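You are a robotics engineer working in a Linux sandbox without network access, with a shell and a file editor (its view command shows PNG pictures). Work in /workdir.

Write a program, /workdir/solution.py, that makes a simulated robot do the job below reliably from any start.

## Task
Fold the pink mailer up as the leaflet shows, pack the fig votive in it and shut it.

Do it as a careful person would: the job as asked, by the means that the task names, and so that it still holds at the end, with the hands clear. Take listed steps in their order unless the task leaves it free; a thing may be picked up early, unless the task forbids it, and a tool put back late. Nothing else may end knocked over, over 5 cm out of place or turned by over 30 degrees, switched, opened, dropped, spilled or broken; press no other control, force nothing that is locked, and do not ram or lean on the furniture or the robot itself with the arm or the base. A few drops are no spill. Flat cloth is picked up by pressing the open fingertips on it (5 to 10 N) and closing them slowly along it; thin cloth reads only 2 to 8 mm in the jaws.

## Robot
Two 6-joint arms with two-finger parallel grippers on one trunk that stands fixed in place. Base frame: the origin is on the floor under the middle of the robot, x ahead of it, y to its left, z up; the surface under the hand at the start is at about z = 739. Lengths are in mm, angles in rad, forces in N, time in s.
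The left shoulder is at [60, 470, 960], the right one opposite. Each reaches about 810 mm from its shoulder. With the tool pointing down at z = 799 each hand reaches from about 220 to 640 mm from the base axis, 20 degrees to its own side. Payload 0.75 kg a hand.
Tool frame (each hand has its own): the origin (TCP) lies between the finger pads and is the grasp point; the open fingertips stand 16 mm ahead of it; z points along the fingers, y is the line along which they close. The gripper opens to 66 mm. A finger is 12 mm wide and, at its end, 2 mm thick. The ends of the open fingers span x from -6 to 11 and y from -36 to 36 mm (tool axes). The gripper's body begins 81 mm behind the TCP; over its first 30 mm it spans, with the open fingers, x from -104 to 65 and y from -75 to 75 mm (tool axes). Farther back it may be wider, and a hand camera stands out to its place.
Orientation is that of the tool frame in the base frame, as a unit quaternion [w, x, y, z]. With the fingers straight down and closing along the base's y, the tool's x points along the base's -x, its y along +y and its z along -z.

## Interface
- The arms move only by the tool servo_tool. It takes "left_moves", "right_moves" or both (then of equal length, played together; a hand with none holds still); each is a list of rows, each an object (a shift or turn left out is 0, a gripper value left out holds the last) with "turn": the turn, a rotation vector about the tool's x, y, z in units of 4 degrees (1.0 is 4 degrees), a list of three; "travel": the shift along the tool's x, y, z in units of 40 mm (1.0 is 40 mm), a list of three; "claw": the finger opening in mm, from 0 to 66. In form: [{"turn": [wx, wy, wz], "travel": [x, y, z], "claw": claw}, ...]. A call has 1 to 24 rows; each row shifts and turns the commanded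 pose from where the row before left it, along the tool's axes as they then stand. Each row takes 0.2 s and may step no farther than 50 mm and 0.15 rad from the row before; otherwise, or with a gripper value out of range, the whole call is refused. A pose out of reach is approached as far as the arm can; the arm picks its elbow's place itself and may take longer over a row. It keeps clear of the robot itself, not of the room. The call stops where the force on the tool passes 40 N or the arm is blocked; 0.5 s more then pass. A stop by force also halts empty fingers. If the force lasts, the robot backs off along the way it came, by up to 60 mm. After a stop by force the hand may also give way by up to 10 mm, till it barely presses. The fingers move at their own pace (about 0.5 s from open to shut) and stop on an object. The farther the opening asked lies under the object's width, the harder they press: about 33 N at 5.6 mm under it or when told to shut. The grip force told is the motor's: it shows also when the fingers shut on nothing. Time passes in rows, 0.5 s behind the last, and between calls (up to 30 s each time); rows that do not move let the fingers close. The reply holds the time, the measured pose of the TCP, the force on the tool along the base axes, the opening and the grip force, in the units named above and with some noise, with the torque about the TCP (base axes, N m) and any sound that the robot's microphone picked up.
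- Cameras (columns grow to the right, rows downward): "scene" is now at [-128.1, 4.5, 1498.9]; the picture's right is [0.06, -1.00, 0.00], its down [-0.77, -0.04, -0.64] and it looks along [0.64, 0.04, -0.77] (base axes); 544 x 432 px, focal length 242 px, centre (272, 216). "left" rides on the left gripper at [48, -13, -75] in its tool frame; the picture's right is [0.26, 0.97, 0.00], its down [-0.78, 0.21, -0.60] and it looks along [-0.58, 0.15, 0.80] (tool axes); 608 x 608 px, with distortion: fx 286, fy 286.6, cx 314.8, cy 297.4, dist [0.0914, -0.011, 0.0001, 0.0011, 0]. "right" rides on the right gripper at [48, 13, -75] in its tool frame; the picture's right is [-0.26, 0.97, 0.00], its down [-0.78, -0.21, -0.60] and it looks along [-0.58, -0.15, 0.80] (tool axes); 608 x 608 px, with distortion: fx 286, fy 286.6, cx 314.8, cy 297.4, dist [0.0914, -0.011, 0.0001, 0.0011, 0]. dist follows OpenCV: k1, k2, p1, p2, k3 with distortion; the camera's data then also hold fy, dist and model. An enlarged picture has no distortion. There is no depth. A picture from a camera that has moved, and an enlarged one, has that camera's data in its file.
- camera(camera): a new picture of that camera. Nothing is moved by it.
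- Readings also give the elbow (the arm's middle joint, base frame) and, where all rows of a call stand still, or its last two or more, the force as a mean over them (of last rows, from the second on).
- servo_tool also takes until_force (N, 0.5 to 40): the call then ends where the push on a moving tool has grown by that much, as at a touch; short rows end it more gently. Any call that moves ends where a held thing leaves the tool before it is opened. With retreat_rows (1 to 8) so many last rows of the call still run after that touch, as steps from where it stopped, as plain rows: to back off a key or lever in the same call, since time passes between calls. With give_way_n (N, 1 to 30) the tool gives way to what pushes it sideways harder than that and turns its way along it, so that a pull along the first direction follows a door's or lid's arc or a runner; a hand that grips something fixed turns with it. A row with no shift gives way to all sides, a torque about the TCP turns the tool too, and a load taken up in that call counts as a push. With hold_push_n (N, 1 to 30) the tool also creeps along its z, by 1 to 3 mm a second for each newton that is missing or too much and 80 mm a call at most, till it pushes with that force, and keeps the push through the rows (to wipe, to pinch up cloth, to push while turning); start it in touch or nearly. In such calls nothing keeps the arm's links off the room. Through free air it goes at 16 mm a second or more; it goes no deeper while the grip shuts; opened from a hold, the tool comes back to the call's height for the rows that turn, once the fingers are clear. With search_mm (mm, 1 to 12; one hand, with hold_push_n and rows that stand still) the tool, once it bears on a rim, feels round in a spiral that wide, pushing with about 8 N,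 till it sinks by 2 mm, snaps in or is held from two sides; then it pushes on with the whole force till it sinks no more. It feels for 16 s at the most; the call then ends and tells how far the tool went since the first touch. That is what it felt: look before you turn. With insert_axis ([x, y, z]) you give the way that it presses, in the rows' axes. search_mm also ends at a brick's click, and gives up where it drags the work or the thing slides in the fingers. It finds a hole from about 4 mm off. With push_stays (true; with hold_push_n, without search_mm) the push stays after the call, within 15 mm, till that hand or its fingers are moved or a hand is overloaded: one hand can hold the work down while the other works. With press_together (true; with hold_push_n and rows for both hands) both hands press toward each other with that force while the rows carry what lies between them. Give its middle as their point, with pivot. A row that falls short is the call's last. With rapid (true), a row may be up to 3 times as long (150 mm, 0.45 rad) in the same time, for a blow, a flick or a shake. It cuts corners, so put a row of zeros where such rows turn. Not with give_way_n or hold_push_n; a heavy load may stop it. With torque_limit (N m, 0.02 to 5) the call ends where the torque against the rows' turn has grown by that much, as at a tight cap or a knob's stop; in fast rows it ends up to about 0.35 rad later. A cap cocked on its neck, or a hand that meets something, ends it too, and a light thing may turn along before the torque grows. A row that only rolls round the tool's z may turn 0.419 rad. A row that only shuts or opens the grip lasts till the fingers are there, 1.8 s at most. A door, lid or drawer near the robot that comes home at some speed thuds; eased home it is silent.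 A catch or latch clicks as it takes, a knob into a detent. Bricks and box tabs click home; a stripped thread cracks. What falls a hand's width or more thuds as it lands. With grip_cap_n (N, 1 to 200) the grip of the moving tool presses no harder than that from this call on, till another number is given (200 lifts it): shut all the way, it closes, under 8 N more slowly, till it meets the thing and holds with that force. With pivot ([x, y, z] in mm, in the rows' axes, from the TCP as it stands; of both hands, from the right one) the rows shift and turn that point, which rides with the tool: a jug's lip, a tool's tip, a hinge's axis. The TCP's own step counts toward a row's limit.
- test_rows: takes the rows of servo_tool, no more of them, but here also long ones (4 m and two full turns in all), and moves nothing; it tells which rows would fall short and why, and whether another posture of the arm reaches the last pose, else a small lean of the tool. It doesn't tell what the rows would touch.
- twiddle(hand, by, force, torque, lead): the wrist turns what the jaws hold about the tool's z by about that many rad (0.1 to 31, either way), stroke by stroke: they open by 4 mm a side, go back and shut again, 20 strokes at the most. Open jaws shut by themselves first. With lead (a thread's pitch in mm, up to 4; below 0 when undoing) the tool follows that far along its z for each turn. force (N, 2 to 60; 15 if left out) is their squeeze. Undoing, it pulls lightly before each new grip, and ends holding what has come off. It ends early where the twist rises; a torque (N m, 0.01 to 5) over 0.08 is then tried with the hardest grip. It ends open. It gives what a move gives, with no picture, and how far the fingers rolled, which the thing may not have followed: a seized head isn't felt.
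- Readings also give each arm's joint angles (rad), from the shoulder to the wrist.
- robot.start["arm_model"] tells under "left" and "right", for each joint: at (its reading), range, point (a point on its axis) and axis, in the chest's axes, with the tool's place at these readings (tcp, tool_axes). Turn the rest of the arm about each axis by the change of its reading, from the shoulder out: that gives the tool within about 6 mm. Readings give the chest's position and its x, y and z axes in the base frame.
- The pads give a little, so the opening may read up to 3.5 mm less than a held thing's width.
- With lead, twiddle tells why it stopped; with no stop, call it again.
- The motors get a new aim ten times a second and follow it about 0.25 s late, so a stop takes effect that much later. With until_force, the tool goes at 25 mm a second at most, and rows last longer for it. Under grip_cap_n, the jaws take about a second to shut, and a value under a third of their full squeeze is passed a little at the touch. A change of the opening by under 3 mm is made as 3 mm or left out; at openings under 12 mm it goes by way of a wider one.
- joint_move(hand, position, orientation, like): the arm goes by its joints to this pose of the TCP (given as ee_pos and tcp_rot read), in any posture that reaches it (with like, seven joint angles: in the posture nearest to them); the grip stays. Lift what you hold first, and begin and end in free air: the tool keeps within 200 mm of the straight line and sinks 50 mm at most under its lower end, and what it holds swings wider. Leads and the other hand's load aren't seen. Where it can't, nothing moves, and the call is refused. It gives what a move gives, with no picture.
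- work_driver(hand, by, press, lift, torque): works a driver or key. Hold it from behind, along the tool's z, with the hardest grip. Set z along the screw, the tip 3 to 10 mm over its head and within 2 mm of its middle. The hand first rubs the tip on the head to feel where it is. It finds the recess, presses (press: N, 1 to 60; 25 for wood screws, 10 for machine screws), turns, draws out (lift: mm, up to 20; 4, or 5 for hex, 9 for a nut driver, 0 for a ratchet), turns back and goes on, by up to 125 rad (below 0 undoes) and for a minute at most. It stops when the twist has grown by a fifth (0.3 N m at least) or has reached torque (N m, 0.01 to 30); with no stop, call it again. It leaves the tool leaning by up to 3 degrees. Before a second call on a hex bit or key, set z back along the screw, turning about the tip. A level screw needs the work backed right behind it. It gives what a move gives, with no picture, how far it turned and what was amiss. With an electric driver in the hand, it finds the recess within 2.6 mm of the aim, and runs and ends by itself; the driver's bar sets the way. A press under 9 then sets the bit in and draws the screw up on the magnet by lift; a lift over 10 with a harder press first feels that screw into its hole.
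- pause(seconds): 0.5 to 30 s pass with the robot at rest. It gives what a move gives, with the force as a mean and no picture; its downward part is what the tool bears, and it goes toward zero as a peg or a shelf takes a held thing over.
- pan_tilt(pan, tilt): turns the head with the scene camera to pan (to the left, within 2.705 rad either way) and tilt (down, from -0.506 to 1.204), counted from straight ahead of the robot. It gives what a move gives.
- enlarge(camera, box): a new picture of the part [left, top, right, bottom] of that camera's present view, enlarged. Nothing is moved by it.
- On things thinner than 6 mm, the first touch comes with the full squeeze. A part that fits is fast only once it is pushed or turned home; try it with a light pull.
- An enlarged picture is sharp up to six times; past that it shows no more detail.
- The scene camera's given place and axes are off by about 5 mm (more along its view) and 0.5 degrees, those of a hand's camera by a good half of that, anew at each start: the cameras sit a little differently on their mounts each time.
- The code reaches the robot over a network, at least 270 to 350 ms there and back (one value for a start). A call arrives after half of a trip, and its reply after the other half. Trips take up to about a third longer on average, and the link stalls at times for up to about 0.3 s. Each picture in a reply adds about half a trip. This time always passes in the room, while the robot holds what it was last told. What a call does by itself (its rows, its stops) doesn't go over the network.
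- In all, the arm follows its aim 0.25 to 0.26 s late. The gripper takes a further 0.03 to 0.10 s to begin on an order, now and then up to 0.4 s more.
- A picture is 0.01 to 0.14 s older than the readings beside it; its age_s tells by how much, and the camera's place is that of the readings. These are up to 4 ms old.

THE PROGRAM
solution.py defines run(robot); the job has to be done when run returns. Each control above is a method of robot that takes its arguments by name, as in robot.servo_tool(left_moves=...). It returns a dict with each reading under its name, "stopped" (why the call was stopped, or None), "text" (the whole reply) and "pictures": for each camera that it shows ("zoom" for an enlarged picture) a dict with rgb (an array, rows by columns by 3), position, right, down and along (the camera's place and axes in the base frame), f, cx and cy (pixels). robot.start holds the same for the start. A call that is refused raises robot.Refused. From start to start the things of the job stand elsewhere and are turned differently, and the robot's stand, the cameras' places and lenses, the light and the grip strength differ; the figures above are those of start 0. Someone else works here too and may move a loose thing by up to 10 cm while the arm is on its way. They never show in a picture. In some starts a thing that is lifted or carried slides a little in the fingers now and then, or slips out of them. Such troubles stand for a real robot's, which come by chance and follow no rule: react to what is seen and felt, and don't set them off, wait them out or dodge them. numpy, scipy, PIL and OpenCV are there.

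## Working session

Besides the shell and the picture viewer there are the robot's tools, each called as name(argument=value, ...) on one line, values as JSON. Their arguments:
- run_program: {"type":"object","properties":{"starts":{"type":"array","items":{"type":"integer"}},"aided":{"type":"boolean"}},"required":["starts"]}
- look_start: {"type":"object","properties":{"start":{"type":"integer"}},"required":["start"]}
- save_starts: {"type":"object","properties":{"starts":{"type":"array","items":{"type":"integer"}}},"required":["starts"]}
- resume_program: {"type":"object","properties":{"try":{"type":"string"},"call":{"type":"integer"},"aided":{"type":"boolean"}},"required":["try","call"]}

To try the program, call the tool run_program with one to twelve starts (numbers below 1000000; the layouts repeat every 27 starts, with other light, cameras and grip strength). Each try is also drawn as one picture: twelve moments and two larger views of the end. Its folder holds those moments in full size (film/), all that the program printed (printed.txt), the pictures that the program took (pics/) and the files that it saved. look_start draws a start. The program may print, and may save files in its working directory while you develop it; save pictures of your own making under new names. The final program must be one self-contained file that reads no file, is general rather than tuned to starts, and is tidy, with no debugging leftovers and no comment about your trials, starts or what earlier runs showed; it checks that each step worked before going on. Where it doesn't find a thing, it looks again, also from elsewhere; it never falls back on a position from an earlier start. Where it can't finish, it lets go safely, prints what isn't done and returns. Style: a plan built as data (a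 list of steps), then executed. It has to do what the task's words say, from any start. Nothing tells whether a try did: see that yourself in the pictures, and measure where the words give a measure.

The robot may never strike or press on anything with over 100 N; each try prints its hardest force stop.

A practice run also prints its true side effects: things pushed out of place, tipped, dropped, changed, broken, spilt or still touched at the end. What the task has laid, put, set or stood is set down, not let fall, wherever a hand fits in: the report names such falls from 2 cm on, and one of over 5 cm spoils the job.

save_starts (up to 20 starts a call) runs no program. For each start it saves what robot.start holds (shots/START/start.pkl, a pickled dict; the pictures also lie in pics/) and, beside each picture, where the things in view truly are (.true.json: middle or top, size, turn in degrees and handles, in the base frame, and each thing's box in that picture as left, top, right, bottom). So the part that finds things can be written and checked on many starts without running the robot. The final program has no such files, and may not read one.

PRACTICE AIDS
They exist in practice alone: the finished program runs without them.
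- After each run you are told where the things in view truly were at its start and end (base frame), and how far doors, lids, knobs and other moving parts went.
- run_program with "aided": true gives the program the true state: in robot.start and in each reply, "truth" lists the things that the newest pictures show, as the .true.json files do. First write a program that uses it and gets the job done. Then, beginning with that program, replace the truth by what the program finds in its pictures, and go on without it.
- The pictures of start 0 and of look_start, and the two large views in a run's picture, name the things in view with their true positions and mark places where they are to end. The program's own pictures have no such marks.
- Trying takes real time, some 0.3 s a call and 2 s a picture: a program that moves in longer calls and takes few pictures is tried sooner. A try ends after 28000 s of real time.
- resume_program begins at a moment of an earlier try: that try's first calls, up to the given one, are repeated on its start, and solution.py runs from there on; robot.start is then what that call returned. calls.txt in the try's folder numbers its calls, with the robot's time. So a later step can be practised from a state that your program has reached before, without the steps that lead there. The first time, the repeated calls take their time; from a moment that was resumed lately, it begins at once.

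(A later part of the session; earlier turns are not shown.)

run_program(starts=[109,110,111,112,114,115,116,117], aided=true)

```text
start 109: the program ran to its end; ended at 1238 s after 524 calls; force stops 0; side effects: none; picture: runs/074_start109/film.png
truly, at the start (base frame, mm): pink mailer middle [392.0, 124.0, 742.0], turned -45.0 degrees; fig votive middle [633.0, -73.0, 768.0], turned -36.0 degrees; pink mailer inside top [395.0, 127.0, 744.0], turned -45.0 degrees; pink mailer left lid wing middle [444.0, 315.0, 743.0], turned to 0.0 degrees (shut 90.0, open 0.0); stencil wallet middle [527.0, 605.0, 907.0], turned -135.0 degrees; pink mailer left back ear middle [375.0, 261.0, 743.0], turned to -0.0 degrees (shut 90.0, open 0.0); pink mailer lid middle [513.0, 244.0, 743.0], turned to 0.1 degrees (shut 90.0, open 0.0); pink mailer tuck flap middle [570.0, 301.0, 744.0], turned to -0.0 degrees (shut 90.0, open 0.0); pink mailer back wall middle [453.0, 185.0, 743.0], turned to 0.2 degrees (shut 90.0, open 0.0); grey silicone mat middle [482.0, 195.0, 741.0], turned -135.0 degrees; mailer leaflet middle [711.0, 344.0, 874.0], turned -45.0 degrees; pink mailer left outer wall middle [309.0, 207.0, 742.0], turned to -0.0 degrees (shut 90.0, open 0.0); pink mailer left wall top middle [286.0, 230.0, 742.0], turned to -0.0 degrees (shut 90.0, open 0.0); pink mailer left inner wall middle [263.0, 253.0, 742.0], turned to -0.0 degrees (shut 90.0, open 0.0); pink mailer right lid wing middle [583.0, 175.0, 743.0], turned to 0.0 degrees (shut 90.0, open 0.0); olive craft mat middle [610.0, 458.0, 740.0], turned -135.0 degrees
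truly, at the end (base frame, mm): pink mailer middle [385.0, 58.0, 742.0], turned -84.0 degrees; fig votive middle [396.0, 34.0, 761.0], turned -50.0 degrees; pink mailer inside top [389.0, 58.0, 744.0], turned -84.0 degrees; stencil wallet middle [531.0, 609.0, 904.0], turned -134.0 degrees; pink mailer left wall top middle [376.0, 142.0, 802.0], turned to 84.9 degrees (shut 90.0, open 0.0); pink mailer left outer wall middle [375.0, 146.0, 772.0], turned to 89.5 degrees (shut 90.0, open 0.0); pink mailer left front ear middle [344.0, 139.0, 771.0], turned to 89.5 degrees (shut 90.0, open 0.0); pink mailer left inner wall middle [376.0, 138.0, 773.0], turned to 94.4 degrees (shut 90.0, open 0.0); pink mailer left lid wing middle [377.0, 132.0, 777.0], turned to 96.0 degrees (shut 90.0, open 0.0); pink mailer left back ear middle [406.0, 146.0, 770.0], turned to 89.5 degrees (shut 90.0, open 0.0); cling film box middle [432.0, 708.0, 930.0], turned -134.0 degrees; baking paper roll middle [476.0, 681.0, 886.0], turned -134.0 degrees; grey silicone mat middle [482.0, 195.0, 741.0], turned -135.0 degrees; pink mailer lid middle [385.0, 58.0, 799.0], turned to 91.1 degrees (shut 90.0, open 0.0); olive craft mat middle [610.0, 458.0, 740.0], turned -135.0 degrees; pink mailer front wall middle [328.0, 51.0, 771.0], turned to 89.2 degrees (shut 90.0, open 0.0)
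truly, parts that move: pink mailer left lid wing turns from 90 (shut) to 0 (open) degrees: 0 at the start, 0 to 164.9 on the way, 96 at the end; pink mailer left back ear turns from 90 (shut) to 0 (open) degrees: -0 at the start, -17 to 153.8 on the way, 89.5 at the end; pink mailer lid turns from 90 (shut) to 0 (open) degrees: 0.1 at the start, -46.9 to 91.1 on the way, 91.1 at the end; pink mailer tuck flap turns from 90 (shut) to 0 (open) degrees: -0 at the start, -0.6 to 132 on the way, 88.5 at the end; pink mailer back wall turns from 90 (shut) to 0 (open) degrees: 0.2 at the start, -1.9 to 143.8 on the way, 91.2 at the end; pink mailer left outer wall turns from 90 (shut) to 0 (open) degrees: -0 at the start, -0 to 90.5 on the way, 89.5 at the end; pink mailer left wall top turns from 90 (shut) to 0 (open) degrees: -0 at the start, -0 to 98.3 on the way, 84.9 at the end; pink mailer left inner wall turns from 90 (shut) to 0 (open) degrees: -0 at the start, -0 to 110.1 on the way, 94.4 at the end
== 16 TROUBLE the fig votive has been moved ['pack_votive:1447']
== 21 SUM f=89 b=91 lid=91 tuck=88 Llidw=96 Lo=90 Lt=85 Li=94 Rlidw=96 Ro=90 Rt=80 Ri=99

start 110: the program ran to its end; ended at 1211 s after 496 calls; force stops 0; side effects: none; picture: runs/074_start110/film.png
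truly, at the start (base frame, mm): pink mailer middle [322.0, 124.0, 742.0], turned -45.0 degrees; fig votive middle [546.0, -90.0, 768.0], turned -23.0 degrees; pink mailer inside top [325.0, 127.0, 744.0], turned -45.0 degrees; pink mailer left lid wing middle [373.0, 315.0, 743.0], turned to 0.0 degrees (shut 90.0, open 0.0); pink mailer left back ear middle [304.0, 261.0, 743.0], turned to -0.0 degrees (shut 90.0, open 0.0); pink mailer lid middle [442.0, 244.0, 743.0], turned to 0.1 degrees (shut 90.0, open 0.0); pink mailer back wall middle [383.0, 185.0, 743.0], turned to 0.2 degrees (shut 90.0, open 0.0); grey silicone mat middle [411.0, 195.0, 741.0], turned -135.0 degrees; pink mailer right front ear middle [340.0, -14.0, 742.0], turned to 0.0 degrees (shut 90.0, open 0.0); pink mailer left outer wall middle [238.0, 207.0, 742.0], turned to -0.0 degrees (shut 90.0, open 0.0); pink mailer tuck flap middle [499.0, 301.0, 744.0], turned to -0.0 degrees (shut 90.0, open 0.0); pink mailer right wall top middle [428.0, 17.0, 742.0], turned to -0.0 degrees (shut 90.0, open 0.0); pink mailer right inner wall middle [451.0, -6.0, 742.0], turned to -0.0 degrees (shut 90.0, open 0.0); pink mailer left inner wall middle [192.0, 253.0, 742.0], turned to -0.0 degrees (shut 90.0, open 0.0); pink mailer right outer wall middle [405.0, 40.0, 742.0], turned to -0.0 degrees (shut 90.0, open 0.0); cedar votive middle [511.0, -168.0, 767.0], turned -43.0 degrees
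truly, at the end (base frame, mm): pink mailer middle [347.0, 17.0, 742.0], turned -86.0 degrees; fig votive middle [357.0, -7.0, 761.0], turned -102.0 degrees; pink mailer inside top [351.0, 17.0, 744.0], turned -86.0 degrees; stencil wallet middle [460.0, 608.0, 904.0], turned -134.0 degrees; baking paper roll middle [406.0, 681.0, 886.0], turned -134.0 degrees; cling film box middle [361.0, 707.0, 930.0], turned -134.0 degrees; grey silicone mat middle [411.0, 195.0, 741.0], turned -135.0 degrees; pink mailer left wall top middle [341.0, 102.0, 802.0], turned to 82.9 degrees (shut 90.0, open 0.0); olive craft mat middle [539.0, 458.0, 740.0], turned -135.0 degrees; cedar votive middle [511.0, -168.0, 767.0], turned -43.0 degrees; mailer leaflet middle [642.0, 345.0, 874.0], turned -46.0 degrees; pink mailer right wall top middle [352.0, -68.0, 802.0], turned to 81.9 degrees (shut 90.0, open 0.0); pink mailer left outer wall middle [341.0, 105.0, 772.0], turned to 89.6 degrees (shut 90.0, open 0.0); pink mailer left inner wall middle [341.0, 98.0, 773.0], turned to 96.3 degrees (shut 90.0, open 0.0); pink mailer left back ear middle [372.0, 104.0, 770.0], turned to 89.5 degrees (shut 90.0, open 0.0); pink mailer left front ear middle [309.0, 100.0, 771.0], turned to 89.5 degrees (shut 90.0, open 0.0)
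truly, parts that move: pink mailer left lid wing turns from 90 (shut) to 0 (open) degrees: 0 at the start, -1.7 to 165.8 on the way, 96.8 at the end; pink mailer left back ear turns from 90 (shut) to 0 (open) degrees: -0 at the start, -8.6 to 154.1 on the way, 89.5 at the end; pink mailer lid turns from 90 (shut) to 0 (open) degrees: 0.1 at the start, -51.6 to 90.5 on the way, 90.5 at the end; pink mailer back wall turns from 90 (shut) to 0 (open) degrees: 0.2 at the start, -2.4 to 145 on the way, 91.2 at the end; pink mailer right front ear turns from 90 (shut) to 0 (open) degrees: 0 at the start, -11.3 to 153.9 on the way, 89.5 at the end; pink mailer left outer wall turns from 90 (shut) to 0 (open) degrees: -0 at the start, -0.2 to 90.5 on the way, 89.6 at the end; pink mailer tuck flap turns from 90 (shut) to 0 (open) degrees: -0 at the start, -0.4 to 133.6 on the way, 89.1 at the end; pink mailer right wall top turns from 90 (shut) to 0 (open) degrees: -0 at the start, -0 to 99.2 on the way, 81.9 at the end
== 21 SUM f=89 b=91 lid=90 tuck=89 Llidw=97 Lo=90 Lt=83 Li=96 Rlidw=98 Ro=90 Rt=82 Ri=97

start 111: the program ran to its end; ended at 1215 s after 501 calls; force stops 0; side effects: none; picture: runs/074_start111/film.png
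truly, at the start (base frame, mm): pink mailer middle [392.0, 124.0, 742.0], turned -45.0 degrees; fig votive middle [584.0, -134.0, 767.0], turned 128.0 degrees; pink mailer inside top [395.0, 127.0, 744.0], turned -45.0 degrees; pink mailer left outer wall middle [309.0, 207.0, 742.0], turned to -0.0 degrees (shut 90.0, open 0.0); pink mailer left front ear middle [255.0, 142.0, 742.0], turned to 0.0 degrees (shut 90.0, open 0.0); pink mailer left wall top middle [286.0, 230.0, 742.0], turned to -0.0 degrees (shut 90.0, open 0.0); pink mailer left inner wall middle [263.0, 253.0, 742.0], turned to -0.0 degrees (shut 90.0, open 0.0); pink mailer front wall middle [332.0, 63.0, 742.0], turned to 0.0 degrees (shut 90.0, open 0.0); pink mailer left back ear middle [375.0, 261.0, 743.0], turned to -0.0 degrees (shut 90.0, open 0.0); pink mailer back wall middle [453.0, 185.0, 743.0], turned to 0.2 degrees (shut 90.0, open 0.0); grey silicone mat middle [482.0, 195.0, 741.0], turned -135.0 degrees; pink mailer left lid wing middle [444.0, 315.0, 743.0], turned to 0.0 degrees (shut 90.0, open 0.0); pink mailer right front ear middle [410.0, -14.0, 742.0], turned to 0.0 degrees (shut 90.0, open 0.0); pink mailer right outer wall middle [476.0, 40.0, 742.0], turned to -0.0 degrees (shut 90.0, open 0.0); pink mailer lid middle [513.0, 244.0, 743.0], turned to 0.1 degrees (shut 90.0, open 0.0); pink mailer right back ear middle [530.0, 106.0, 743.0], turned to -0.0 degrees (shut 90.0, open 0.0)
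truly, at the end (base frame, mm): pink mailer middle [349.0, 86.0, 742.0], turned -85.0 degrees; fig votive middle [360.0, 64.0, 761.0], turned 121.0 degrees; pink mailer inside top [353.0, 87.0, 744.0], turned -85.0 degrees; pink mailer left wall top middle [342.0, 171.0, 801.0], turned to 86.2 degrees (shut 90.0, open 0.0); stencil wallet middle [531.0, 609.0, 904.0], turned -134.0 degrees; pink mailer left outer wall middle [342.0, 175.0, 772.0], turned to 89.5 degrees (shut 90.0, open 0.0); pink mailer left inner wall middle [342.0, 168.0, 773.0], turned to 93.1 degrees (shut 90.0, open 0.0); pink mailer left back ear middle [373.0, 174.0, 770.0], turned to 89.5 degrees (shut 90.0, open 0.0); pink mailer left lid wing middle [343.0, 160.0, 777.0], turned to 98.1 degrees (shut 90.0, open 0.0); pink mailer left front ear middle [310.0, 169.0, 771.0], turned to 89.5 degrees (shut 90.0, open 0.0); cling film box middle [432.0, 708.0, 930.0], turned -134.0 degrees; baking paper roll middle [476.0, 681.0, 886.0], turned -134.0 degrees; rose votive middle [505.0, -173.0, 767.0], turned 115.0 degrees; pink mailer lid middle [349.0, 86.0, 799.0], turned to 91.2 degrees (shut 90.0, open 0.0); grey silicone mat middle [482.0, 195.0, 741.0], turned -135.0 degrees; pink mailer back wall middle [405.0, 91.0, 772.0], turned to 91.2 degrees (shut 90.0, open 0.0)
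truly, parts that move: pink mailer left outer wall turns from 90 (shut) to 0 (open) degrees: -0 at the start, -0 to 90.5 on the way, 89.5 at the end; pink mailer left front ear turns from 90 (shut) to 0 (open) degrees: 0 at the start, -11.2 to 159.9 on the way, 89.5 at the end; pink mailer left wall top turns from 90 (shut) to 0 (open) degrees: -0 at the start, -0 to 97.3 on the way, 86.2 at the end; pink mailer left inner wall turns from 90 (shut) to 0 (open) degrees: -0 at the start, -0 to 109.4 on the way, 93.1 at the end; pink mailer front wall turns from 90 (shut) to 0 (open) degrees: 0 at the start, 0 to 141.8 on the way, 89.2 at the end; pink mailer left back ear turns from 90 (shut) to 0 (open) degrees: -0 at the start, -18.4 to 153.1 on the way, 89.5 at the end; pink mailer back wall turns from 90 (shut) to 0 (open) degrees: 0.2 at the start, -1.9 to 144.3 on the way, 91.2 at the end; pink mailer left lid wing turns from 90 (shut) to 0 (open) degrees: 0 at the start, -1.1 to 168.1 on the way, 98.1 at the end
== 21 SUM f=89 b=91 lid=91 tuck=88 Llidw=98 Lo=90 Lt=86 Li=93 Rlidw=99 Ro=90 Rt=81 Ri=98

start 112: the program ran to its end; ended at 1238 s after 501 calls; force stops 0; side effects: none; picture: runs/074_start112/film.png
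truly, at the start (base frame, mm): pink mailer middle [392.0, 53.0, 742.0], turned -45.0 degrees; fig votive middle [611.0, -205.0, 767.0], turned -6.0 degrees; pink mailer inside top [395.0, 56.0, 744.0], turned -45.0 degrees; pink mailer right front ear middle [410.0, -84.0, 742.0], turned to 0.0 degrees (shut 90.0, open 0.0); pink mailer front wall middle [332.0, -7.0, 742.0], turned to 0.0 degrees (shut 90.0, open 0.0); pink mailer right wall top middle [499.0, -54.0, 742.0], turned to -0.0 degrees (shut 90.0, open 0.0); pink mailer right inner wall middle [522.0, -76.0, 742.0], turned to -0.0 degrees (shut 90.0, open 0.0); pink mailer right outer wall middle [476.0, -30.0, 742.0], turned to -0.0 degrees (shut 90.0, open 0.0); pink mailer left front ear middle [255.0, 71.0, 742.0], turned to 0.0 degrees (shut 90.0, open 0.0); pink mailer left outer wall middle [309.0, 137.0, 742.0], turned to -0.0 degrees (shut 90.0, open 0.0); pink mailer left wall top middle [286.0, 160.0, 742.0], turned to -0.0 degrees (shut 90.0, open 0.0); cedar votive middle [601.0, -290.0, 767.0], turned -26.0 degrees; pink mailer left inner wall middle [263.0, 183.0, 742.0], turned to -0.0 degrees (shut 90.0, open 0.0); votive board middle [614.0, -211.0, 745.0], turned -14.0 degrees; pink mailer left back ear middle [375.0, 191.0, 743.0], turned to -0.0 degrees (shut 90.0, open 0.0); rose votive middle [638.0, -122.0, 768.0], turned -19.0 degrees
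truly, at the end (base frame, mm): pink mailer middle [344.0, 15.0, 742.0], turned -87.0 degrees; fig votive middle [358.0, -6.0, 761.0], turned -39.0 degrees; pink mailer inside top [348.0, 15.0, 744.0], turned -87.0 degrees; stencil wallet middle [531.0, 538.0, 903.0], turned -134.0 degrees; cling film box middle [432.0, 637.0, 929.0], turned -134.0 degrees; baking paper roll middle [476.0, 611.0, 886.0], turned -134.0 degrees; pink mailer left wall top middle [340.0, 100.0, 801.0], turned to 85.0 degrees (shut 90.0, open 0.0); grey woven basket middle [497.0, 649.0, 858.0], turned -134.0 degrees; pink mailer left outer wall middle [340.0, 103.0, 772.0], turned to 89.5 degrees (shut 90.0, open 0.0); pink mailer left back ear middle [371.0, 102.0, 770.0], turned to 89.5 degrees (shut 90.0, open 0.0); cedar votive middle [600.0, -290.0, 767.0], turned -26.0 degrees; pink mailer left inner wall middle [340.0, 96.0, 773.0], turned to 94.3 degrees (shut 90.0, open 0.0); pink mailer left front ear middle [308.0, 99.0, 771.0], turned to 89.5 degrees (shut 90.0, open 0.0); pink mailer right wall top middle [348.0, -70.0, 802.0], turned to 81.1 degrees (shut 90.0, open 0.0); pink mailer left lid wing middle [341.0, 89.0, 777.0], turned to 96.7 degrees (shut 90.0, open 0.0); black brush case middle [579.0, 657.0, 892.0], turned -134.0 degrees
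truly, parts that move: pink mailer right front ear turns from 90 (shut) to 0 (open) degrees: 0 at the start, -11.1 to 152.6 on the way, 89.5 at the end; pink mailer front wall turns from 90 (shut) to 0 (open) degrees: 0 at the start, 0 to 141.7 on the way, 89.4 at the end; pink mailer right wall top turns from 90 (shut) to 0 (open) degrees: -0 at the start, -0 to 99.2 on the way, 81.1 at the end; pink mailer right inner wall turns from 90 (shut) to 0 (open) degrees: -0 at the start, -0 to 109.3 on the way, 98.1 at the end; pink mailer right outer wall turns from 90 (shut) to 0 (open) degrees: -0 at the start, -0.1 to 90.4 on the way, 89.6 at the end; pink mailer left front ear turns from 90 (shut) to 0 (open) degrees: 0 at the start, -11.1 to 154 on the way, 89.5 at the end; pink mailer left outer wall turns from 90 (shut) to 0 (open) degrees: -0 at the start, -0 to 90.5 on the way, 89.5 at the end; pink mailer left wall top turns from 90 (shut) to 0 (open) degrees: -0 at the start, -0 to 98.1 on the way, 85 at the end
== 21 SUM f=89 b=91 lid=91 tuck=88 Llidw=97 Lo=90 Lt=85 Li=94 Rlidw=98 Ro=90 Rt=81 Ri=98

start 114: the program ran to its end; ended at 1183 s after 489 calls; force stops 0; side effects: none; picture: runs/074_start114/film.png
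truly, at the start (base frame, mm): pink mailer middle [322.0, 124.0, 742.0], turned -45.0 degrees; fig votive middle [544.0, -112.0, 767.0], turned -53.0 degrees; pink mailer inside top [325.0, 127.0, 744.0], turned -45.0 degrees; pink mailer lid middle [442.0, 244.0, 743.0], turned to 0.1 degrees (shut 90.0, open 0.0); grey silicone mat middle [411.0, 195.0, 741.0], turned -135.0 degrees; pink mailer back wall middle [383.0, 185.0, 743.0], turned to 0.2 degrees (shut 90.0, open 0.0); pink mailer left lid wing middle [373.0, 315.0, 743.0], turned to 0.0 degrees (shut 90.0, open 0.0); pink mailer tuck flap middle [499.0, 301.0, 744.0], turned to -0.0 degrees (shut 90.0, open 0.0); pink mailer right lid wing middle [513.0, 175.0, 743.0], turned to 0.0 degrees (shut 90.0, open 0.0); pink mailer left back ear middle [304.0, 261.0, 743.0], turned to -0.0 degrees (shut 90.0, open 0.0); mailer leaflet middle [641.0, 344.0, 874.0], turned -45.0 degrees; pink mailer right back ear middle [459.0, 106.0, 743.0], turned to -0.0 degrees (shut 90.0, open 0.0); pink mailer right front ear middle [340.0, -14.0, 742.0], turned to 0.0 degrees (shut 90.0, open 0.0); pink mailer front wall middle [261.0, 63.0, 742.0], turned to 0.0 degrees (shut 90.0, open 0.0); pink mailer left outer wall middle [238.0, 207.0, 742.0], turned to -0.0 degrees (shut 90.0, open 0.0); pink mailer right outer wall middle [405.0, 40.0, 742.0], turned to -0.0 degrees (shut 90.0, open 0.0)
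truly, at the end (base frame, mm): pink mailer middle [349.0, 15.0, 742.0], turned -89.0 degrees; fig votive middle [358.0, -7.0, 761.0], turned -107.0 degrees; pink mailer inside top [353.0, 15.0, 744.0], turned -89.0 degrees; stencil wallet middle [460.0, 609.0, 904.0], turned -134.0 degrees; baking paper roll middle [406.0, 681.0, 886.0], turned -134.0 degrees; cling film box middle [361.0, 708.0, 930.0], turned -134.0 degrees; grey silicone mat middle [411.0, 195.0, 741.0], turned -135.0 degrees; pink mailer left wall top middle [347.0, 100.0, 802.0], turned to 84.0 degrees (shut 90.0, open 0.0); cedar votive middle [480.0, -167.0, 767.0], turned -72.0 degrees; mailer leaflet middle [642.0, 344.0, 874.0], turned -46.0 degrees; olive craft mat middle [539.0, 458.0, 740.0], turned -135.0 degrees; pink mailer left outer wall middle [347.0, 104.0, 772.0], turned to 89.6 degrees (shut 90.0, open 0.0); pink mailer left front ear middle [315.0, 99.0, 771.0], turned to 89.5 degrees (shut 90.0, open 0.0); pink mailer left inner wall middle [347.0, 97.0, 773.0], turned to 95.2 degrees (shut 90.0, open 0.0); pink mailer left back ear middle [378.0, 101.0, 770.0], turned to 89.5 degrees (shut 90.0, open 0.0); pink mailer right wall top middle [352.0, -70.0, 802.0], turned to 81.3 degrees (shut 90.0, open 0.0)
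truly, parts that move: pink mailer lid turns from 90 (shut) to 0 (open) degrees: 0.1 at the start, -46.5 to 91.1 on the way, 91.1 at the end; pink mailer back wall turns from 90 (shut) to 0 (open) degrees: 0.2 at the start, -2 to 141.6 on the way, 91.1 at the end; pink mailer left lid wing turns from 90 (shut) to 0 (open) degrees: 0 at the start, 0 to 171.2 on the way, 100 at the end; pink mailer tuck flap turns from 90 (shut) to 0 (open) degrees: -0 at the start, -1.3 to 132 on the way, 88.5 at the end; pink mailer right lid wing turns from 90 (shut) to 0 (open) degrees: 0 at the start, -14.2 to 166.5 on the way, 97.2 at the end; pink mailer left back ear turns from 90 (shut) to 0 (open) degrees: -0 at the start, -2.8 to 152.8 on the way, 89.5 at the end; pink mailer right back ear turns from 90 (shut) to 0 (open) degrees: -0 at the start, -11.4 to 153.4 on the way, 89.5 at the end; pink mailer right front ear turns from 90 (shut) to 0 (open) degrees: 0 at the start, -11.6 to 154.7 on the way, 89.5 at the end
== 21 SUM f=89 b=91 lid=91 tuck=88 Llidw=100 Lo=90 Lt=84 Li=95 Rlidw=97 Ro=90 Rt=81 Ri=98

start 115: the program ran to its end; ended at 1259 s after 507 calls; force stops 0; side effects: none; picture: runs/074_start115/film.png
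truly, at the start (base frame, mm): pink mailer middle [357.0, 159.0, 742.0], turned -45.0 degrees; fig votive middle [577.0, -18.0, 768.0], turned -37.0 degrees; pink mailer inside top [360.0, 162.0, 744.0], turned -45.0 degrees; stencil wallet middle [492.0, 640.0, 907.0], turned -135.0 degrees; pink mailer left lid wing middle [408.0, 350.0, 743.0], turned to 0.0 degrees (shut 90.0, open 0.0); pink mailer tuck flap middle [535.0, 337.0, 744.0], turned to -0.0 degrees (shut 90.0, open 0.0); pink mailer lid middle [478.0, 280.0, 743.0], turned to 0.1 degrees (shut 90.0, open 0.0); pink mailer left back ear middle [339.0, 297.0, 743.0], turned to -0.0 degrees (shut 90.0, open 0.0); mailer leaflet middle [676.0, 379.0, 874.0], turned -45.0 degrees; grey silicone mat middle [446.0, 231.0, 741.0], turned -135.0 degrees; pink mailer back wall middle [418.0, 220.0, 743.0], turned to 0.2 degrees (shut 90.0, open 0.0); olive craft mat middle [575.0, 493.0, 740.0], turned -135.0 degrees; baking paper roll middle [439.0, 715.0, 888.0], turned -135.0 degrees; pink mailer left outer wall middle [274.0, 243.0, 742.0], turned to -0.0 degrees (shut 90.0, open 0.0); pink mailer right lid wing middle [548.0, 210.0, 743.0], turned to 0.0 degrees (shut 90.0, open 0.0); pink mailer left wall top middle [250.0, 266.0, 742.0], turned to -0.0 degrees (shut 90.0, open 0.0)
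truly, at the end (base frame, mm): pink mailer middle [382.0, 59.0, 742.0], turned -90.0 degrees; fig votive middle [391.0, 36.0, 761.0], turned -63.0 degrees; pink mailer inside top [386.0, 59.0, 744.0], turned -90.0 degrees; stencil wallet middle [496.0, 644.0, 903.0], turned -134.0 degrees; pink mailer left wall top middle [382.0, 144.0, 802.0], turned to 84.0 degrees (shut 90.0, open 0.0); grey silicone mat middle [446.0, 230.0, 741.0], turned -135.0 degrees; pink mailer left outer wall middle [382.0, 147.0, 772.0], turned to 89.6 degrees (shut 90.0, open 0.0); pink mailer left inner wall middle [382.0, 140.0, 773.0], turned to 95.3 degrees (shut 90.0, open 0.0); pink mailer left lid wing middle [382.0, 133.0, 778.0], turned to 96.4 degrees (shut 90.0, open 0.0); pink mailer left back ear middle [413.0, 144.0, 770.0], turned to 89.5 degrees (shut 90.0, open 0.0); baking paper roll middle [441.0, 717.0, 886.0], turned -134.0 degrees; cling film box middle [397.0, 743.0, 929.0], turned -134.0 degrees; mailer leaflet middle [676.0, 379.0, 874.0], turned -45.0 degrees; olive craft mat middle [575.0, 493.0, 740.0], turned -135.0 degrees; pink mailer lid middle [382.0, 59.0, 799.0], turned to 90.7 degrees (shut 90.0, open 0.0); pink mailer tuck flap middle [328.0, 59.0, 771.0], turned to 88.9 degrees (shut 90.0, open 0.0)
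truly, parts that move: pink mailer left lid wing turns from 90 (shut) to 0 (open) degrees: 0 at the start, -0.4 to 166.8 on the way, 96.4 at the end; pink mailer tuck flap turns from 90 (shut) to 0 (open) degrees: -0 at the start, -0 to 131.9 on the way, 88.9 at the end; pink mailer lid turns from 90 (shut) to 0 (open) degrees: 0.1 at the start, -48.4 to 90.7 on the way, 90.7 at the end; pink mailer left back ear turns from 90 (shut) to 0 (open) degrees: -0 at the start, -14 to 155.8 on the way, 89.5 at the end; pink mailer back wall turns from 90 (shut) to 0 (open) degrees: 0.2 at the start, -2.8 to 142.8 on the way, 91.2 at the end; pink mailer left outer wall turns from 90 (shut) to 0 (open) degrees: -0 at the start, -0 to 90.4 on the way, 89.6 at the end; pink mailer right lid wing turns from 90 (shut) to 0 (open) degrees: 0 at the start, 0 to 163.6 on the way, 95.6 at the end; pink mailer left wall top turns from 90 (shut) to 0 (open) degrees: -0 at the start, -0 to 98.7 on the way, 84 at the end
== 21 SUM f=89 b=91 lid=91 tuck=89 Llidw=96 Lo=90 Lt=84 Li=95 Rlidw=96 Ro=90 Rt=80 Ri=99

start 116: the program ran to its end; ended at 1223 s after 551 calls; force stops 0; side effects: none; picture: runs/074_start116/film.png
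truly, at the start (base frame, mm): pink mailer middle [428.0, 88.0, 742.0], turned -45.0 degrees; fig votive middle [648.0, -89.0, 768.0], turned -37.0 degrees; pink mailer inside top [431.0, 91.0, 744.0], turned -45.0 degrees; pink mailer left outer wall middle [344.0, 172.0, 742.0], turned to -0.0 degrees (shut 90.0, open 0.0); pink mailer left wall top middle [321.0, 195.0, 742.0], turned to -0.0 degrees (shut 90.0, open 0.0); pink mailer left front ear middle [290.0, 106.0, 742.0], turned to 0.0 degrees (shut 90.0, open 0.0); pink mailer left inner wall middle [298.0, 218.0, 742.0], turned to -0.0 degrees (shut 90.0, open 0.0); pink mailer left back ear middle [410.0, 226.0, 743.0], turned to -0.0 degrees (shut 90.0, open 0.0); pink mailer front wall middle [367.0, 28.0, 742.0], turned to 0.0 degrees (shut 90.0, open 0.0); pink mailer back wall middle [489.0, 149.0, 743.0], turned to 0.2 degrees (shut 90.0, open 0.0); grey silicone mat middle [517.0, 160.0, 741.0], turned -135.0 degrees; pink mailer left lid wing middle [479.0, 279.0, 743.0], turned to 0.0 degrees (shut 90.0, open 0.0); pink mailer lid middle [548.0, 209.0, 743.0], turned to 0.1 degrees (shut 90.0, open 0.0); pink mailer right front ear middle [446.0, -49.0, 742.0], turned to 0.0 degrees (shut 90.0, open 0.0); pink mailer right outer wall middle [511.0, 5.0, 742.0], turned to -0.0 degrees (shut 90.0, open 0.0); pink mailer right back ear middle [565.0, 71.0, 743.0], turned to -0.0 degrees (shut 90.0, open 0.0)
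truly, at the end (base frame, mm): pink mailer middle [377.0, 81.0, 742.0], turned -86.0 degrees; fig votive middle [409.0, 62.0, 761.0], turned -57.0 degrees; pink mailer inside top [381.0, 82.0, 744.0], turned -86.0 degrees; pink mailer left lid wing middle [402.0, 164.0, 854.0], turned to 78.3 degrees (shut 90.0, open 0.0); pink mailer left wall top middle [371.0, 166.0, 801.0], turned to 94.4 degrees (shut 90.0, open 0.0); pink mailer tuck flap middle [402.0, 83.0, 927.0], turned to 42.0 degrees (shut 90.0, open 0.0); stencil wallet middle [566.0, 573.0, 904.0], turned -135.0 degrees; cling film box middle [467.0, 672.0, 930.0], turned -135.0 degrees; pink mailer left outer wall middle [371.0, 170.0, 772.0], turned to 89.5 degrees (shut 90.0, open 0.0); pink mailer left front ear middle [340.0, 164.0, 771.0], turned to 89.5 degrees (shut 90.0, open 0.0); pink mailer left inner wall middle [372.0, 162.0, 772.0], turned to 84.8 degrees (shut 90.0, open 0.0); pink mailer left back ear middle [403.0, 168.0, 771.0], turned to 89.5 degrees (shut 90.0, open 0.0); baking paper roll middle [512.0, 646.0, 886.0], turned -135.0 degrees; pink mailer lid middle [428.0, 85.0, 856.0], turned to 7.8 degrees (shut 90.0, open 0.0); pink mailer front wall middle [321.0, 77.0, 771.0], turned to 89.4 degrees (shut 90.0, open 0.0); grey woven basket middle [533.0, 684.0, 858.0], turned -135.0 degrees
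truly, parts that move: pink mailer left outer wall turns from 90 (shut) to 0 (open) degrees: -0 at the start, -0 to 90.4 on the way, 89.5 at the end; pink mailer left wall top turns from 90 (shut) to 0 (open) degrees: -0 at the start, -0 to 98 on the way, 94.4 at the end; pink mailer left front ear turns from 90 (shut) to 0 (open) degrees: 0 at the start, -10.6 to 156.2 on the way, 89.5 at the end; pink mailer left inner wall turns from 90 (shut) to 0 (open) degrees: -0 at the start, -0 to 109 on the way, 84.8 at the end; pink mailer left back ear turns from 90 (shut) to 0 (open) degrees: -0 at the start, -12.1 to 140.7 on the way, 89.5 at the end; pink mailer front wall turns from 90 (shut) to 0 (open) degrees: 0 at the start, 0 to 141.5 on the way, 89.4 at the end; pink mailer back wall turns from 90 (shut) to 0 (open) degrees: 0.2 at the start, -1.9 to 141.9 on the way, 89 at the end; pink mailer left lid wing turns from 90 (shut) to 0 (open) degrees: 0 at the start, 0 to 149.2 on the way, 78.3 at the end
== 7 rTROUBLE the right hand does not hold the card ['raise_back_wall:1092']
== 7 rTROUBLE the right hand does not hold the card ['raise_back_wall:1092']
== 8 fTROUBLE the card does not stand as it should []
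== 17 TROUBLE the card does not stand as it should []
== 17 TROUBLE the mailer is not to be seen as it ought to stand ['is_done:1615']
== 17 TROUBLE the mailer is not to be seen as it ought to stand ['is_done:1615']
== 17 TROUBLE the mailer is not to be seen as it ought to stand ['is_done:1615']
== 17 FAILED the mailer is not to be seen as it ought to stand
== 17 SUM f=89 b=89 lid=8 tuck=42 Llidw=78 Lo=90 Lt=94 Li=85 Rlidw=8 Ro=90 Rt=81 Ri=98

start 117: the program ran to its end; ended at 1220 s after 505 calls; force stops 0; side effects: none; picture: runs/074_start117/film.png
truly, at the start (base frame, mm): pink mailer middle [357.0, 88.0, 742.0], turned -45.0 degrees; fig votive middle [577.0, -89.0, 768.0], turned -37.0 degrees; pink mailer inside top [360.0, 91.0, 744.0], turned -45.0 degrees; pink mailer left lid wing middle [408.0, 279.0, 743.0], turned to 0.0 degrees (shut 90.0, open 0.0); pink mailer left back ear middle [339.0, 226.0, 743.0], turned to -0.0 degrees (shut 90.0, open 0.0); pink mailer lid middle [478.0, 209.0, 743.0], turned to 0.1 degrees (shut 90.0, open 0.0); pink mailer back wall middle [418.0, 149.0, 743.0], turned to 0.2 degrees (shut 90.0, open 0.0); grey silicone mat middle [446.0, 160.0, 741.0], turned -135.0 degrees; pink mailer left outer wall middle [274.0, 172.0, 742.0], turned to -0.0 degrees (shut 90.0, open 0.0); pink mailer left wall top middle [250.0, 195.0, 742.0], turned to -0.0 degrees (shut 90.0, open 0.0); pink mailer tuck flap middle [535.0, 266.0, 744.0], turned to -0.0 degrees (shut 90.0, open 0.0); pink mailer left inner wall middle [228.0, 218.0, 742.0], turned to -0.0 degrees (shut 90.0, open 0.0); pink mailer right lid wing middle [548.0, 140.0, 743.0], turned to 0.0 degrees (shut 90.0, open 0.0); stencil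 wallet middle [492.0, 570.0, 907.0], turned -135.0 degrees; mailer leaflet middle [676.0, 308.0, 874.0], turned -45.0 degrees; pink mailer left front ear middle [220.0, 106.0, 742.0], turned to 0.0 degrees (shut 90.0, open 0.0)
truly, at the end (base frame, mm): pink mailer middle [368.0, -10.0, 742.0], turned -88.0 degrees; fig votive middle [382.0, -34.0, 761.0], turned -88.0 degrees; pink mailer inside top [372.0, -10.0, 744.0], turned -88.0 degrees; stencil wallet middle [496.0, 573.0, 904.0], turned -134.0 degrees; cling film box middle [397.0, 672.0, 929.0], turned -134.0 degrees; baking paper roll middle [441.0, 646.0, 886.0], turned -134.0 degrees; pink mailer right wall top middle [371.0, -95.0, 802.0], turned to 81.3 degrees (shut 90.0, open 0.0); grey woven basket middle [462.0, 684.0, 858.0], turned -134.0 degrees; olive craft mat middle [574.0, 423.0, 740.0], turned -135.0 degrees; pink mailer right outer wall middle [371.0, -98.0, 772.0], turned to 89.6 degrees (shut 90.0, open 0.0); pink mailer right front ear middle [339.0, -96.0, 771.0], turned to 89.5 degrees (shut 90.0, open 0.0); grey silicone mat middle [446.0, 160.0, 741.0], turned -135.0 degrees; pink mailer left wall top middle [364.0, 75.0, 802.0], turned to 83.8 degrees (shut 90.0, open 0.0); pink mailer right inner wall middle [371.0, -91.0, 773.0], turned to 98.0 degrees (shut 90.0, open 0.0); pink mailer right lid wing middle [371.0, -84.0, 778.0], turned to 97.8 degrees (shut 90.0, open 0.0); cedar votive middle [524.0, -157.0, 767.0], turned -57.0 degrees
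truly, parts that move: pink mailer left lid wing turns from 90 (shut) to 0 (open) degrees: 0 at the start, -0.6 to 166.5 on the way, 97 at the end; pink mailer left back ear turns from 90 (shut) to 0 (open) degrees: -0 at the start, -18.9 to 154.2 on the way, 89.5 at the end; pink mailer lid turns from 90 (shut) to 0 (open) degrees: 0.1 at the start, -50.5 to 90.8 on the way, 90.8 at the end; pink mailer back wall turns from 90 (shut) to 0 (open) degrees: 0.2 at the start, -2 to 144.5 on the way, 91.1 at the end; pink mailer left outer wall turns from 90 (shut) to 0 (open) degrees: -0 at the start, -0 to 90.5 on the way, 89.6 at the end; pink mailer left wall top turns from 90 (shut) to 0 (open) degrees: -0 at the start, -0 to 98.5 on the way, 83.8 at the end; pink mailer tuck flap turns from 90 (shut) to 0 (open) degrees: -0 at the start, -0.7 to 131.2 on the way, 88.8 at the end; pink mailer left inner wall turns from 90 (shut) to 0 (open) degrees: -0 at the start, -0 to 106.6 on the way, 95.4 at the end
== 21 SUM f=89 b=91 lid=91 tuck=89 Llidw=97 Lo=90 Lt=84 Li=95 Rlidw=98 Ro=90 Rt=81 Ri=98
```

```bash
cd /workdir; sed -n '/== 7/,/== 9/p;/== 14/,$p' runs/074_start116/trace.txt | cut -c1-200
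```

```text
== 7 raise the back wall (194, 426s)
  heeled box -16,1,64 0/25 f=87 Lo=3 Lt=10 Li=9 Rfe=-1 |l -43,-56,74 e0,2,0 r0,0,0 F0,-1,-4 g2 
  there box -14,4,67 0/25 |l -42,-54,77 e2,4,4 r1,0,0 F1,2,-3 g2 |r 32,191,81 e2,1,0 r0,0,0 F7,-6,4 g60 
TROUBLE the right hand does not hold the card ['raise_back_wall:1092']
  TROUBLE the right hand does not hold the card box -4,0,0 -3/0 f=71 b=124 lid=-19 Lo=0 |l -28,-62,20 e-6,1,2 r0,0,-1 F3,2,1 g2 |r 42,2,119 e-5,-15,0 r0,0,2 F-3,3,10 g5 
  seen 452 0.94 err 0,1,0 lid+5
  heeled box 0,1,2 0/2 f=85 b=60 lid=-4 Lt=1 Li=1 |l -22,-57,24 e0,1,1 r0,0,0 F-4,-4,2 g2 
  there box 1,1,2 0/2 |l -21,-56,24 e1,1,1 r0,0,0 F-3,-1,2 g2 |r 48,126,114 e1,-1,0 r0,0,0 F7,-4,5 g60 
TROUBLE the right hand does not hold the card ['raise_back_wall:1092']
  TROUBLE the right hand does not hold the card box -2,2,0 -1/0 f=71 b=130 lid=-25 Rlidw=2 |l -26,-60,20 e-4,2,1 r0,0,0 F5,5,-2 g2 |r 45,3,116 e-2,-14,-3 r0,-1,2 F-2,3,8 g5 
  seen 430 0.98 err 0,1,0 lid+6
  heeled box 2,0,3 0/2 f=84 b=67 lid=-7 |l -21,-57,25 e1,1,1 r0,0,0 F-6,-5,2 g2 
  there box 3,2,2 0/2 |l -19,-56,24 e3,1,1 r0,0,0 F-3,-1,1 g2 |r 47,114,122 e0,0,0 r0,0,0 F6,-4,4 g60 
  bent box -1,0,0 -2/0 f=71 b=137 lid=-34 Lbe=-2 Rbe=-2 |l -25,-61,19 e-3,2,0 r0,0,0 F3,2,-3 g2 |r 44,-2,111 e-3,-12,1 r0,-1,1 F-1,3,12 g4 
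  free box 1,1,1 -1/1 f=91 b=80 lid=-20 |l -23,-54,21 e-1,2,1 r0,0,-1 F-5,-6,4 g2 |r 47,95,123 e0,2,-2 r0,0,0 F4,-3,3 g50 
  seen 453 0.98 err -1,2,0 
  end box 1,-2,1 0/1 
== 8 fold the right back ear (288, 658s)
  holds box -1,0,0 -1/0 f=88 b=78 |l -45,-57,31 e0,0,0 r0,0,0 F-1,0,14 g2 
  held box -6,5,0 5/0 b=81 lid=-17 Rbe=18 Rlidw=9 |l -45,-56,31 e-1,3,-1 r0,0,2 F-1,1,13 g2 |r 55,42,30 e-2,1,2 r0,0,0 F8,-5,2 g14 
TROUBLE the card does not stand as it should []
  TROUBLE the card does not stand as it should box 0,-2,0 0/0 |l -44,-59,31 e-1,2,-1 r0,0,1 F-2,1,14 g2 
  seen 446 0.97 err -1,1,0 Rlidw-9
  holds box 1,-1,0 -1/0 |l -45,-58,31 e0,-1,-1 r0,0,0 F-2,-3,6 g2 
  held box 1,-1,0 0/0 b=72 Rbe=154 |l -44,-58,30 e1,0,-1 r0,0,0 F-2,-2,9 g2 |r 55,40,29 e-1,0,2 r0,0,0 F9,-5,1 g14 
  end box 0,-1,0 0/0 Rbe=89 
== 9 fold the right front ear (335, 753s)
== 14 lock the left inner wall (420, 934s)
  down box 2,-1,0 -1/0 b=92 lid=-19 Lbe=88 Lo=40 Ri=1 |l -47,-58,30 e0,-1,-1 r-1,0,0 F-2,0,8 g2 |r 87,29,25 e2,-1,-3 r-1,-1,0 F-10,6,-1 g2 
  holds box 3,-1,0 -1/0 b=88 Lbe=84 |l -47,-58,30 e0,-1,-2 r-1,0,0 F-2,0,9 g2 |r 88,30,26 e1,0,-1 r0,0,0 F9,-4,4 g2 
  seen 440 0.90 err 1,2,0 Rlidw-9 Llidw-69
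   [441 stop: row 14 (left hand): the held thing left the tool; the commanded ]
  over box 1,-3,0 2/0 Lbe=90 Llidw=121 Lo=90 Lt=98 Li=55 Rbe=91 |l -73,-1,22 e2,7,10 r1,-1,2 F-7,-1,5 g29 |r 84,33,26 e1,1,-1 r0,0,0 F-2,2,2 g2 
  squeezed box 3,-3,1 3/1 Llidw=78 Lt=87 Li=78 |l -77,-3,25 e8,5,13 r1,-2,1 F8,8,-1 g20 |r 85,34,26 e2,2,-1 r0,0,0 F-3,2,2 g2 
  rocked box 2,-4,0 3/0 Llidw=87 Lt=71 Li=109 |l -83,-2,23 e2,6,11 r1,-1,2 F-10,-5,6 g9 |r 84,33,26 e1,1,-1 r0,0,0 F-1,2,2 g2 
  slid box 2,-3,0 3/0 |l -83,-1,23 e2,7,16 r1,-1,1 F-10,-4,21 g9 |r 85,33,26 e1,1,-1 r0,0,0 F-1,1,2 g2 
  squeezed box 4,-3,0 3/0 Llidw=78 Lt=79 Li=102 |l -80,-4,23 e5,4,11 r1,-1,0 F7,6,1 g9 |r 86,34,26 e3,2,-1 r0,0,0 F0,0,1 g2 
   [450 heard click, click]
  slid box 3,-3,0 3/0 Lt=81 Li=100 |l -81,-3,22 e4,5,15 r1,-1,0 F-7,-5,21 g9 |r 85,34,26 e2,2,-1 r0,0,0 F0,1,1 g2 
  seen 356 0.84 err 1,2,-1 Rbe-5 Rlidw-9
  end box -1,-2,3 1/2 lid=-20 Rbe=93 
== 15 lock the right inner wall (454, 1002s)
  seen 457 0.89 err 0,1,0 Llidw-78
  seen 395 0.96 err 0,1,0 Llidw-78
  holds box 0,0,2 0/1 Rbe=89 |l -85,32,28 e0,1,-1 r0,0,0 F0,-1,8 g9 
  seen 398 0.95 err -1,1,1 Llidw-78
   [471 stop: row 14 (right hand): the held thing left the tool; the commanded]
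  over box 0,-1,0 -1/0 Lt=82 Ro=90 Rt=99 Ri=57 |l -85,31,28 e-1,1,-1 r0,0,0 F-3,-2,1 g9 |r 75,-3,18 e-1,5,6 r0,1,-1 F10,-4,1 g28 
  squeezed box -1,-1,4 -1/3 Li=98 Rt=81 Ri=87 |l -86,32,28 e-2,2,-1 r0,0,0 F-2,0,0 g8 |r 79,-4,26 e-6,4,14 r1,2,-1 F-12,8,-3 g18 
  rocked box -1,-1,3 -1/2 Rt=70 Ri=108 |l -86,32,28 e-2,2,-1 r0,0,0 F-1,0,0 g8 |r 83,-3,24 e-2,5,12 r1,1,-1 F13,-6,2 g10 
  slid box -2,-1,0 -1/0 |l -86,32,28 e-3,2,-1 r0,0,0 F-2,0,0 g9 |r 82,-5,19 e-3,3,12 r0,1,-1 F8,-3,10 g10 
  squeezed box -4,1,1 -1/1 Rt=72 |l -89,34,28 e-5,4,-1 r0,0,0 F-1,1,1 g9 |r 81,-6,22 e-4,2,10 r0,1,-1 F-10,7,0 g8 
   [480 heard click, click]
  slid box -4,1,0 -1/0 Rt=81 Ri=100 |l -88,33,28 e-4,3,-1 r0,0,0 F-2,1,0 g9 |r 82,-7,18 e-3,1,11 r0,1,0 F2,-3,13 g9 
  seen 317 0.95 err -1,2,1 Llidw-78
  end box 1,-2,2 -1/1 
== 16 pack the fig votive (484, 1058s)
found 654,-94,748 err [ 4.4 -0.7 -3.5]
  holds box -2,-1,5 0/1 |l -87,31,30 e-3,0,1 r0,0,0 F0,0,2 g9 
  seen 336 0.95 err -2,3,1 Llidw-78
label [654.3 -90.3 782.8] 22.5 650,-92,751 err [ 0.6  1.  -0.4]
label [650.6 -91.9 785.9] 22.0 650,-92,752 err [0.  1.  0.2]
  there -148 36 box 0,-5,2 -1/1 f=89 |l -85,29,28 e-4,-2,-1 r0,0,0 F0,0,4 g8 |r 184,299,27 e0,-1,0 r0,0,0 F9,-15,2 g66 
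  holds box -1,-3,7 0/2 fig 173,-15,105/0 |l -86,29,31 e-2,-2,2 r0,0,0 F6,6,-5 g8 |r 172,-9,106 e-2,0,1 r0,0,0 F-7,4,-5 g49 
  seen 332 0.93 err -3,4,1 Llidw-78 Rlidw-9
  seen 425 0.88 err -1,1,0 Rlidw-9 Llidw-78
  down box 1,-4,0 2/0 fig 23,10,20/0 |r 22,16,20 e-1,1,0 r0,0,0 F10,-5,6 g49 
  seen 380 0.87 err 0,1,1 Llidw-78 lid-7
  seen 381 0.87 err 0,1,1 Llidw-78 lid-8 b+4
  end box 0,-1,0 -1/0 fig 22,12,20/0 
== 17 crease the tuck flap (520, 1119s)
  seen 381 0.87 err 0,1,1 Llidw-78 lid-9 b+5 Rlidw-9
  holds box -1,0,0 -1/0 |l -51,111,187 e-1,1,-2 r0,0,0 F3,8,-1 g2 
  bent box 4,23,14 -7/13 fig 29,55,27/13 lid=30 tuck=89 Lt=95 Li=85 Rlidw=8 |l -45,45,158 e5,-7,3 r-2,-1,-2 F-4,-14,20 g4 
  bent box 8,34,3 -3/2 fig 31,62,24/2 lid=10 tuck=37 |l -46,60,189 e0,0,-4 r0,1,0 F0,-2,-3 g2 
  seen 409 0.50 err -1,-29,2 tuck+20 Llidw-78 lid-25 Lt-13 Li+12 b+4 Rlidw-8 f-5
  seen 405 0.55 err -1,3,1 tuck+47 Llidw-78 lid-24 Lt-13 Li+12 Rlidw-8 f-5
  seen 375 0.39 err -1,-32,1 tuck+91 Llidw-78 lid-25 Lt-13 Li+12 b+5 Rlidw-8
  seen 406 0.73 err -2,3,1 tuck+45 Llidw-78 lid-24 Lt-13 Li+12 b+4 Rlidw-8
TROUBLE the card does not stand as it should []
  TROUBLE the card does not stand as it should box 2,-3,3 -1/2 |l -53,22,189 e0,0,-4 r0,1,0 F0,-2,-3 g2 
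  seen 419 0.69 err 0,1,0 Llidw-78 Lt-12 tuck+41 Li+12 lid-23 b+5
  seen 418 0.69 err 0,1,0 Llidw-78 Lt-12 tuck+40 Li+12 lid-24 b+6
  seen 419 0.69 err 0,1,0 Llidw-78 Lt-12 tuck+42 Li+12 lid-24 b+5
  seen 418 0.69 err 0,1,0 Llidw-78 Lt-12 tuck+40 Li+12 lid-24 b+6
  seen 249 0.50 err 0,1,-180 Llidw-78 Lt-12 tuck+86 Li+12 lid-29
  seen 252 0.51 err 0,1,-180 Llidw-78 Lt-12 tuck+84 Li+12 lid-32
TROUBLE the mailer is not to be seen as it ought to stand ['is_done:1615']
  TROUBLE the mailer is not to be seen as it ought to stand box 2,-2,0 -1/0 fig 24,28,20/0 lid=8 tuck=42 
  seen 419 0.68 err 0,1,0 Llidw-78 Lt-12 tuck+42 Li+12 lid-23 b+5
  seen 418 0.69 err 0,1,0 Llidw-78 Lt-12 tuck+40 Li+12 lid-23 b+5
  seen 419 0.69 err 0,1,0 Llidw-78 Lt-12 tuck+42 Li+12 lid-24 b+5
  seen 418 0.69 err 0,1,0 Llidw-78 Lt-12 tuck+40 Li+12 lid-24 b+6
  seen 249 0.50 err 0,1,-180 Llidw-78 Lt-12 tuck+86 Li+12 lid-29
  seen 252 0.51 err 0,1,-180 Llidw-78 Lt-12 tuck+84 Li+12 lid-32
TROUBLE the mailer is not to be seen as it ought to stand ['is_done:1615']
  TROUBLE the mailer is not to be seen as it ought to stand box 2,-2,0 -1/0 
  seen 419 0.69 err 0,1,0 Llidw-78 Lt-12 tuck+42 Li+12 lid-23 b+5
  seen 417 0.69 err 0,1,0 Llidw-78 Lt-12 tuck+40 Li+12 lid-24 b+6
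  seen 419 0.69 err 0,1,0 Llidw-78 Lt-12 tuck+42 Li+12 lid-24 b+5
  seen 418 0.69 err 0,1,0 Llidw-78 Lt-12 tuck+40 Li+12 lid-24 b+6
  seen 249 0.50 err 0,1,-180 Llidw-78 Lt-12 tuck+86 Li+12 lid-28
  seen 250 0.50 err 0,1,-180 Llidw-78 Lt-12 tuck+70 Li+12 lid-32
TROUBLE the mailer is not to be seen as it ought to stand ['is_done:1615']
  TROUBLE the mailer is not to be seen as it ought to stand box 2,-2,0 -1/0 
FAILED the mailer is not to be seen as it ought to stand
SUM f=89 b=89 lid=8 tuck=42 Llidw=78 Lo=90 Lt=94 Li=85 Rlidw=8 Ro=90 Rt=81 Ri=98
```

```bash
cd /workdir; sed -n '/== 16/,/== 17/p' runs/074_start109/trace.txt | cut -c1-200; grep -h "work\|rests\|wedged" runs/074*/trace.txt | cut -c1-22 | tr '\n' ' '
```

```text
== 16 pack the fig votive (384, 881s)
found 637,-71,747 err [ 3.8 -0.4 -3.5]
  holds box 4,2,8 0/2 |l -83,34,34 e2,3,5 r1,-1,0 F-1,-1,2 g9 
  seen 349 0.90 err -2,5,1 
label [636.9 -68.5 782. ] 22.5 633,-70,750 err [-0.3  0.9 -0.8]
label [627.4 -99.9 784.7] 22.2 626,-100,751 err [-1.4  0.9  0.1]
TROUBLE the fig votive has been moved ['pack_votive:1447']
  TROUBLE the fig votive has been moved box 1,-6,7 -1/2 fig 168,242,27/0 |l -84,28,32 e1,2,3 r0,0,0 F-1,-1,1 g8 |r 143,230,56 e0,0,-1 r0,0,0 F-7,8,-4 g66 
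  holds box 1,2,2 0/1 Lt=82 Li=98 |l -85,33,29 e0,2,0 r0,0,0 F1,0,8 g9 
  seen 321 0.93 err -2,1,1 
found 631,-101,747 err [ 4.2 -0.6 -3.5]
  holds box 1,-1,3 -1/2 |l -85,32,29 e0,1,0 r0,0,0 F-1,-1,6 g8 
  seen 321 0.93 err -3,2,2 
label [629.1 -98.4 782. ] 22.2 627,-99,749 err [ 0.3  1.4 -1.5]
label [627.2 -99.4 784. ] 21.9 627,-100,749 err [-0.3  1.1 -1.2]
  there -147 28 box 2,-1,3 -1/2 |l -84,32,28 e-1,1,-1 r0,0,0 F-1,-1,8 g8 |r 167,244,24 e-1,0,-1 r0,0,0 F6,-11,2 g66 
  holds box 1,0,3 0/2 fig 172,-23,107/0 |l -86,32,29 e-1,1,0 r0,0,0 F8,6,0 g8 |r 170,-18,105 e1,-1,0 r0,0,0 F-6,5,-4 g49 
  seen 320 0.94 err -3,3,1 
  down box 1,-1,1 0/1 fig 26,8,21/0 |r 24,14,18 e1,0,-1 r0,0,0 F3,-3,5 g49 
  end box 0,-1,0 -1/0 fig 25,9,20/0 
== 17 crease the tuck flap (449, 986s)
== 4 choose where to w   work [375.  64.]   rests 12 box 0,0,0 0   rests 34 box 1,0,0 0   rests 48 box 0,0,0 0   wedged box 0,0,0 0/0 == 4 choose where to w   work [350.  16.]   rests 11 box 0,-1,0    rests 32 box 0,0,0 0   rests 63 box 0,0,0 0   wedged box 0,-2,0 0/ == 4 choose where to w   work [355.  91.]   rests 12 box 0,0,0 0   rests 34 box 0,0,0 0   rests 56 box 0,0,0 0   wedged box 1,-2,0 0/ == 4 choose where to w   work [350.  21.]   rests 8 box 0,0,0 0/   rests 34 box 0,1,0 0   rests 57 box 1,0,0 0   wedged box 0,0,0 0/0 == 4 choose where to w   work [350.  21.]   rests 11 box 0,-1,0    rests 31 box 0,-1,0    rests 65 box 1,0,0 0   wedged box 0,-2,0 -1 == 4 choose where to w   work [375.  57.]   rests 12 box 0,1,0 0   rests 34 box 0,0,0 0   rests 61 box 0,0,0 0   wedged box 0,-2,0 0/ == 4 choose where to w   work [350.  87.]   rests 13 box -1,0,0    rests 34 box 0,1,0 0   rests 65 box -1,0,0    wedged box -1,-1,0 - == 4 choose where to w   work [370.   0.]   rests 8 box -1,0,0 0   rests 33 box -1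,0,0    rests 51 box -1,1,0    wedged box 0,0,0 0/0 
```

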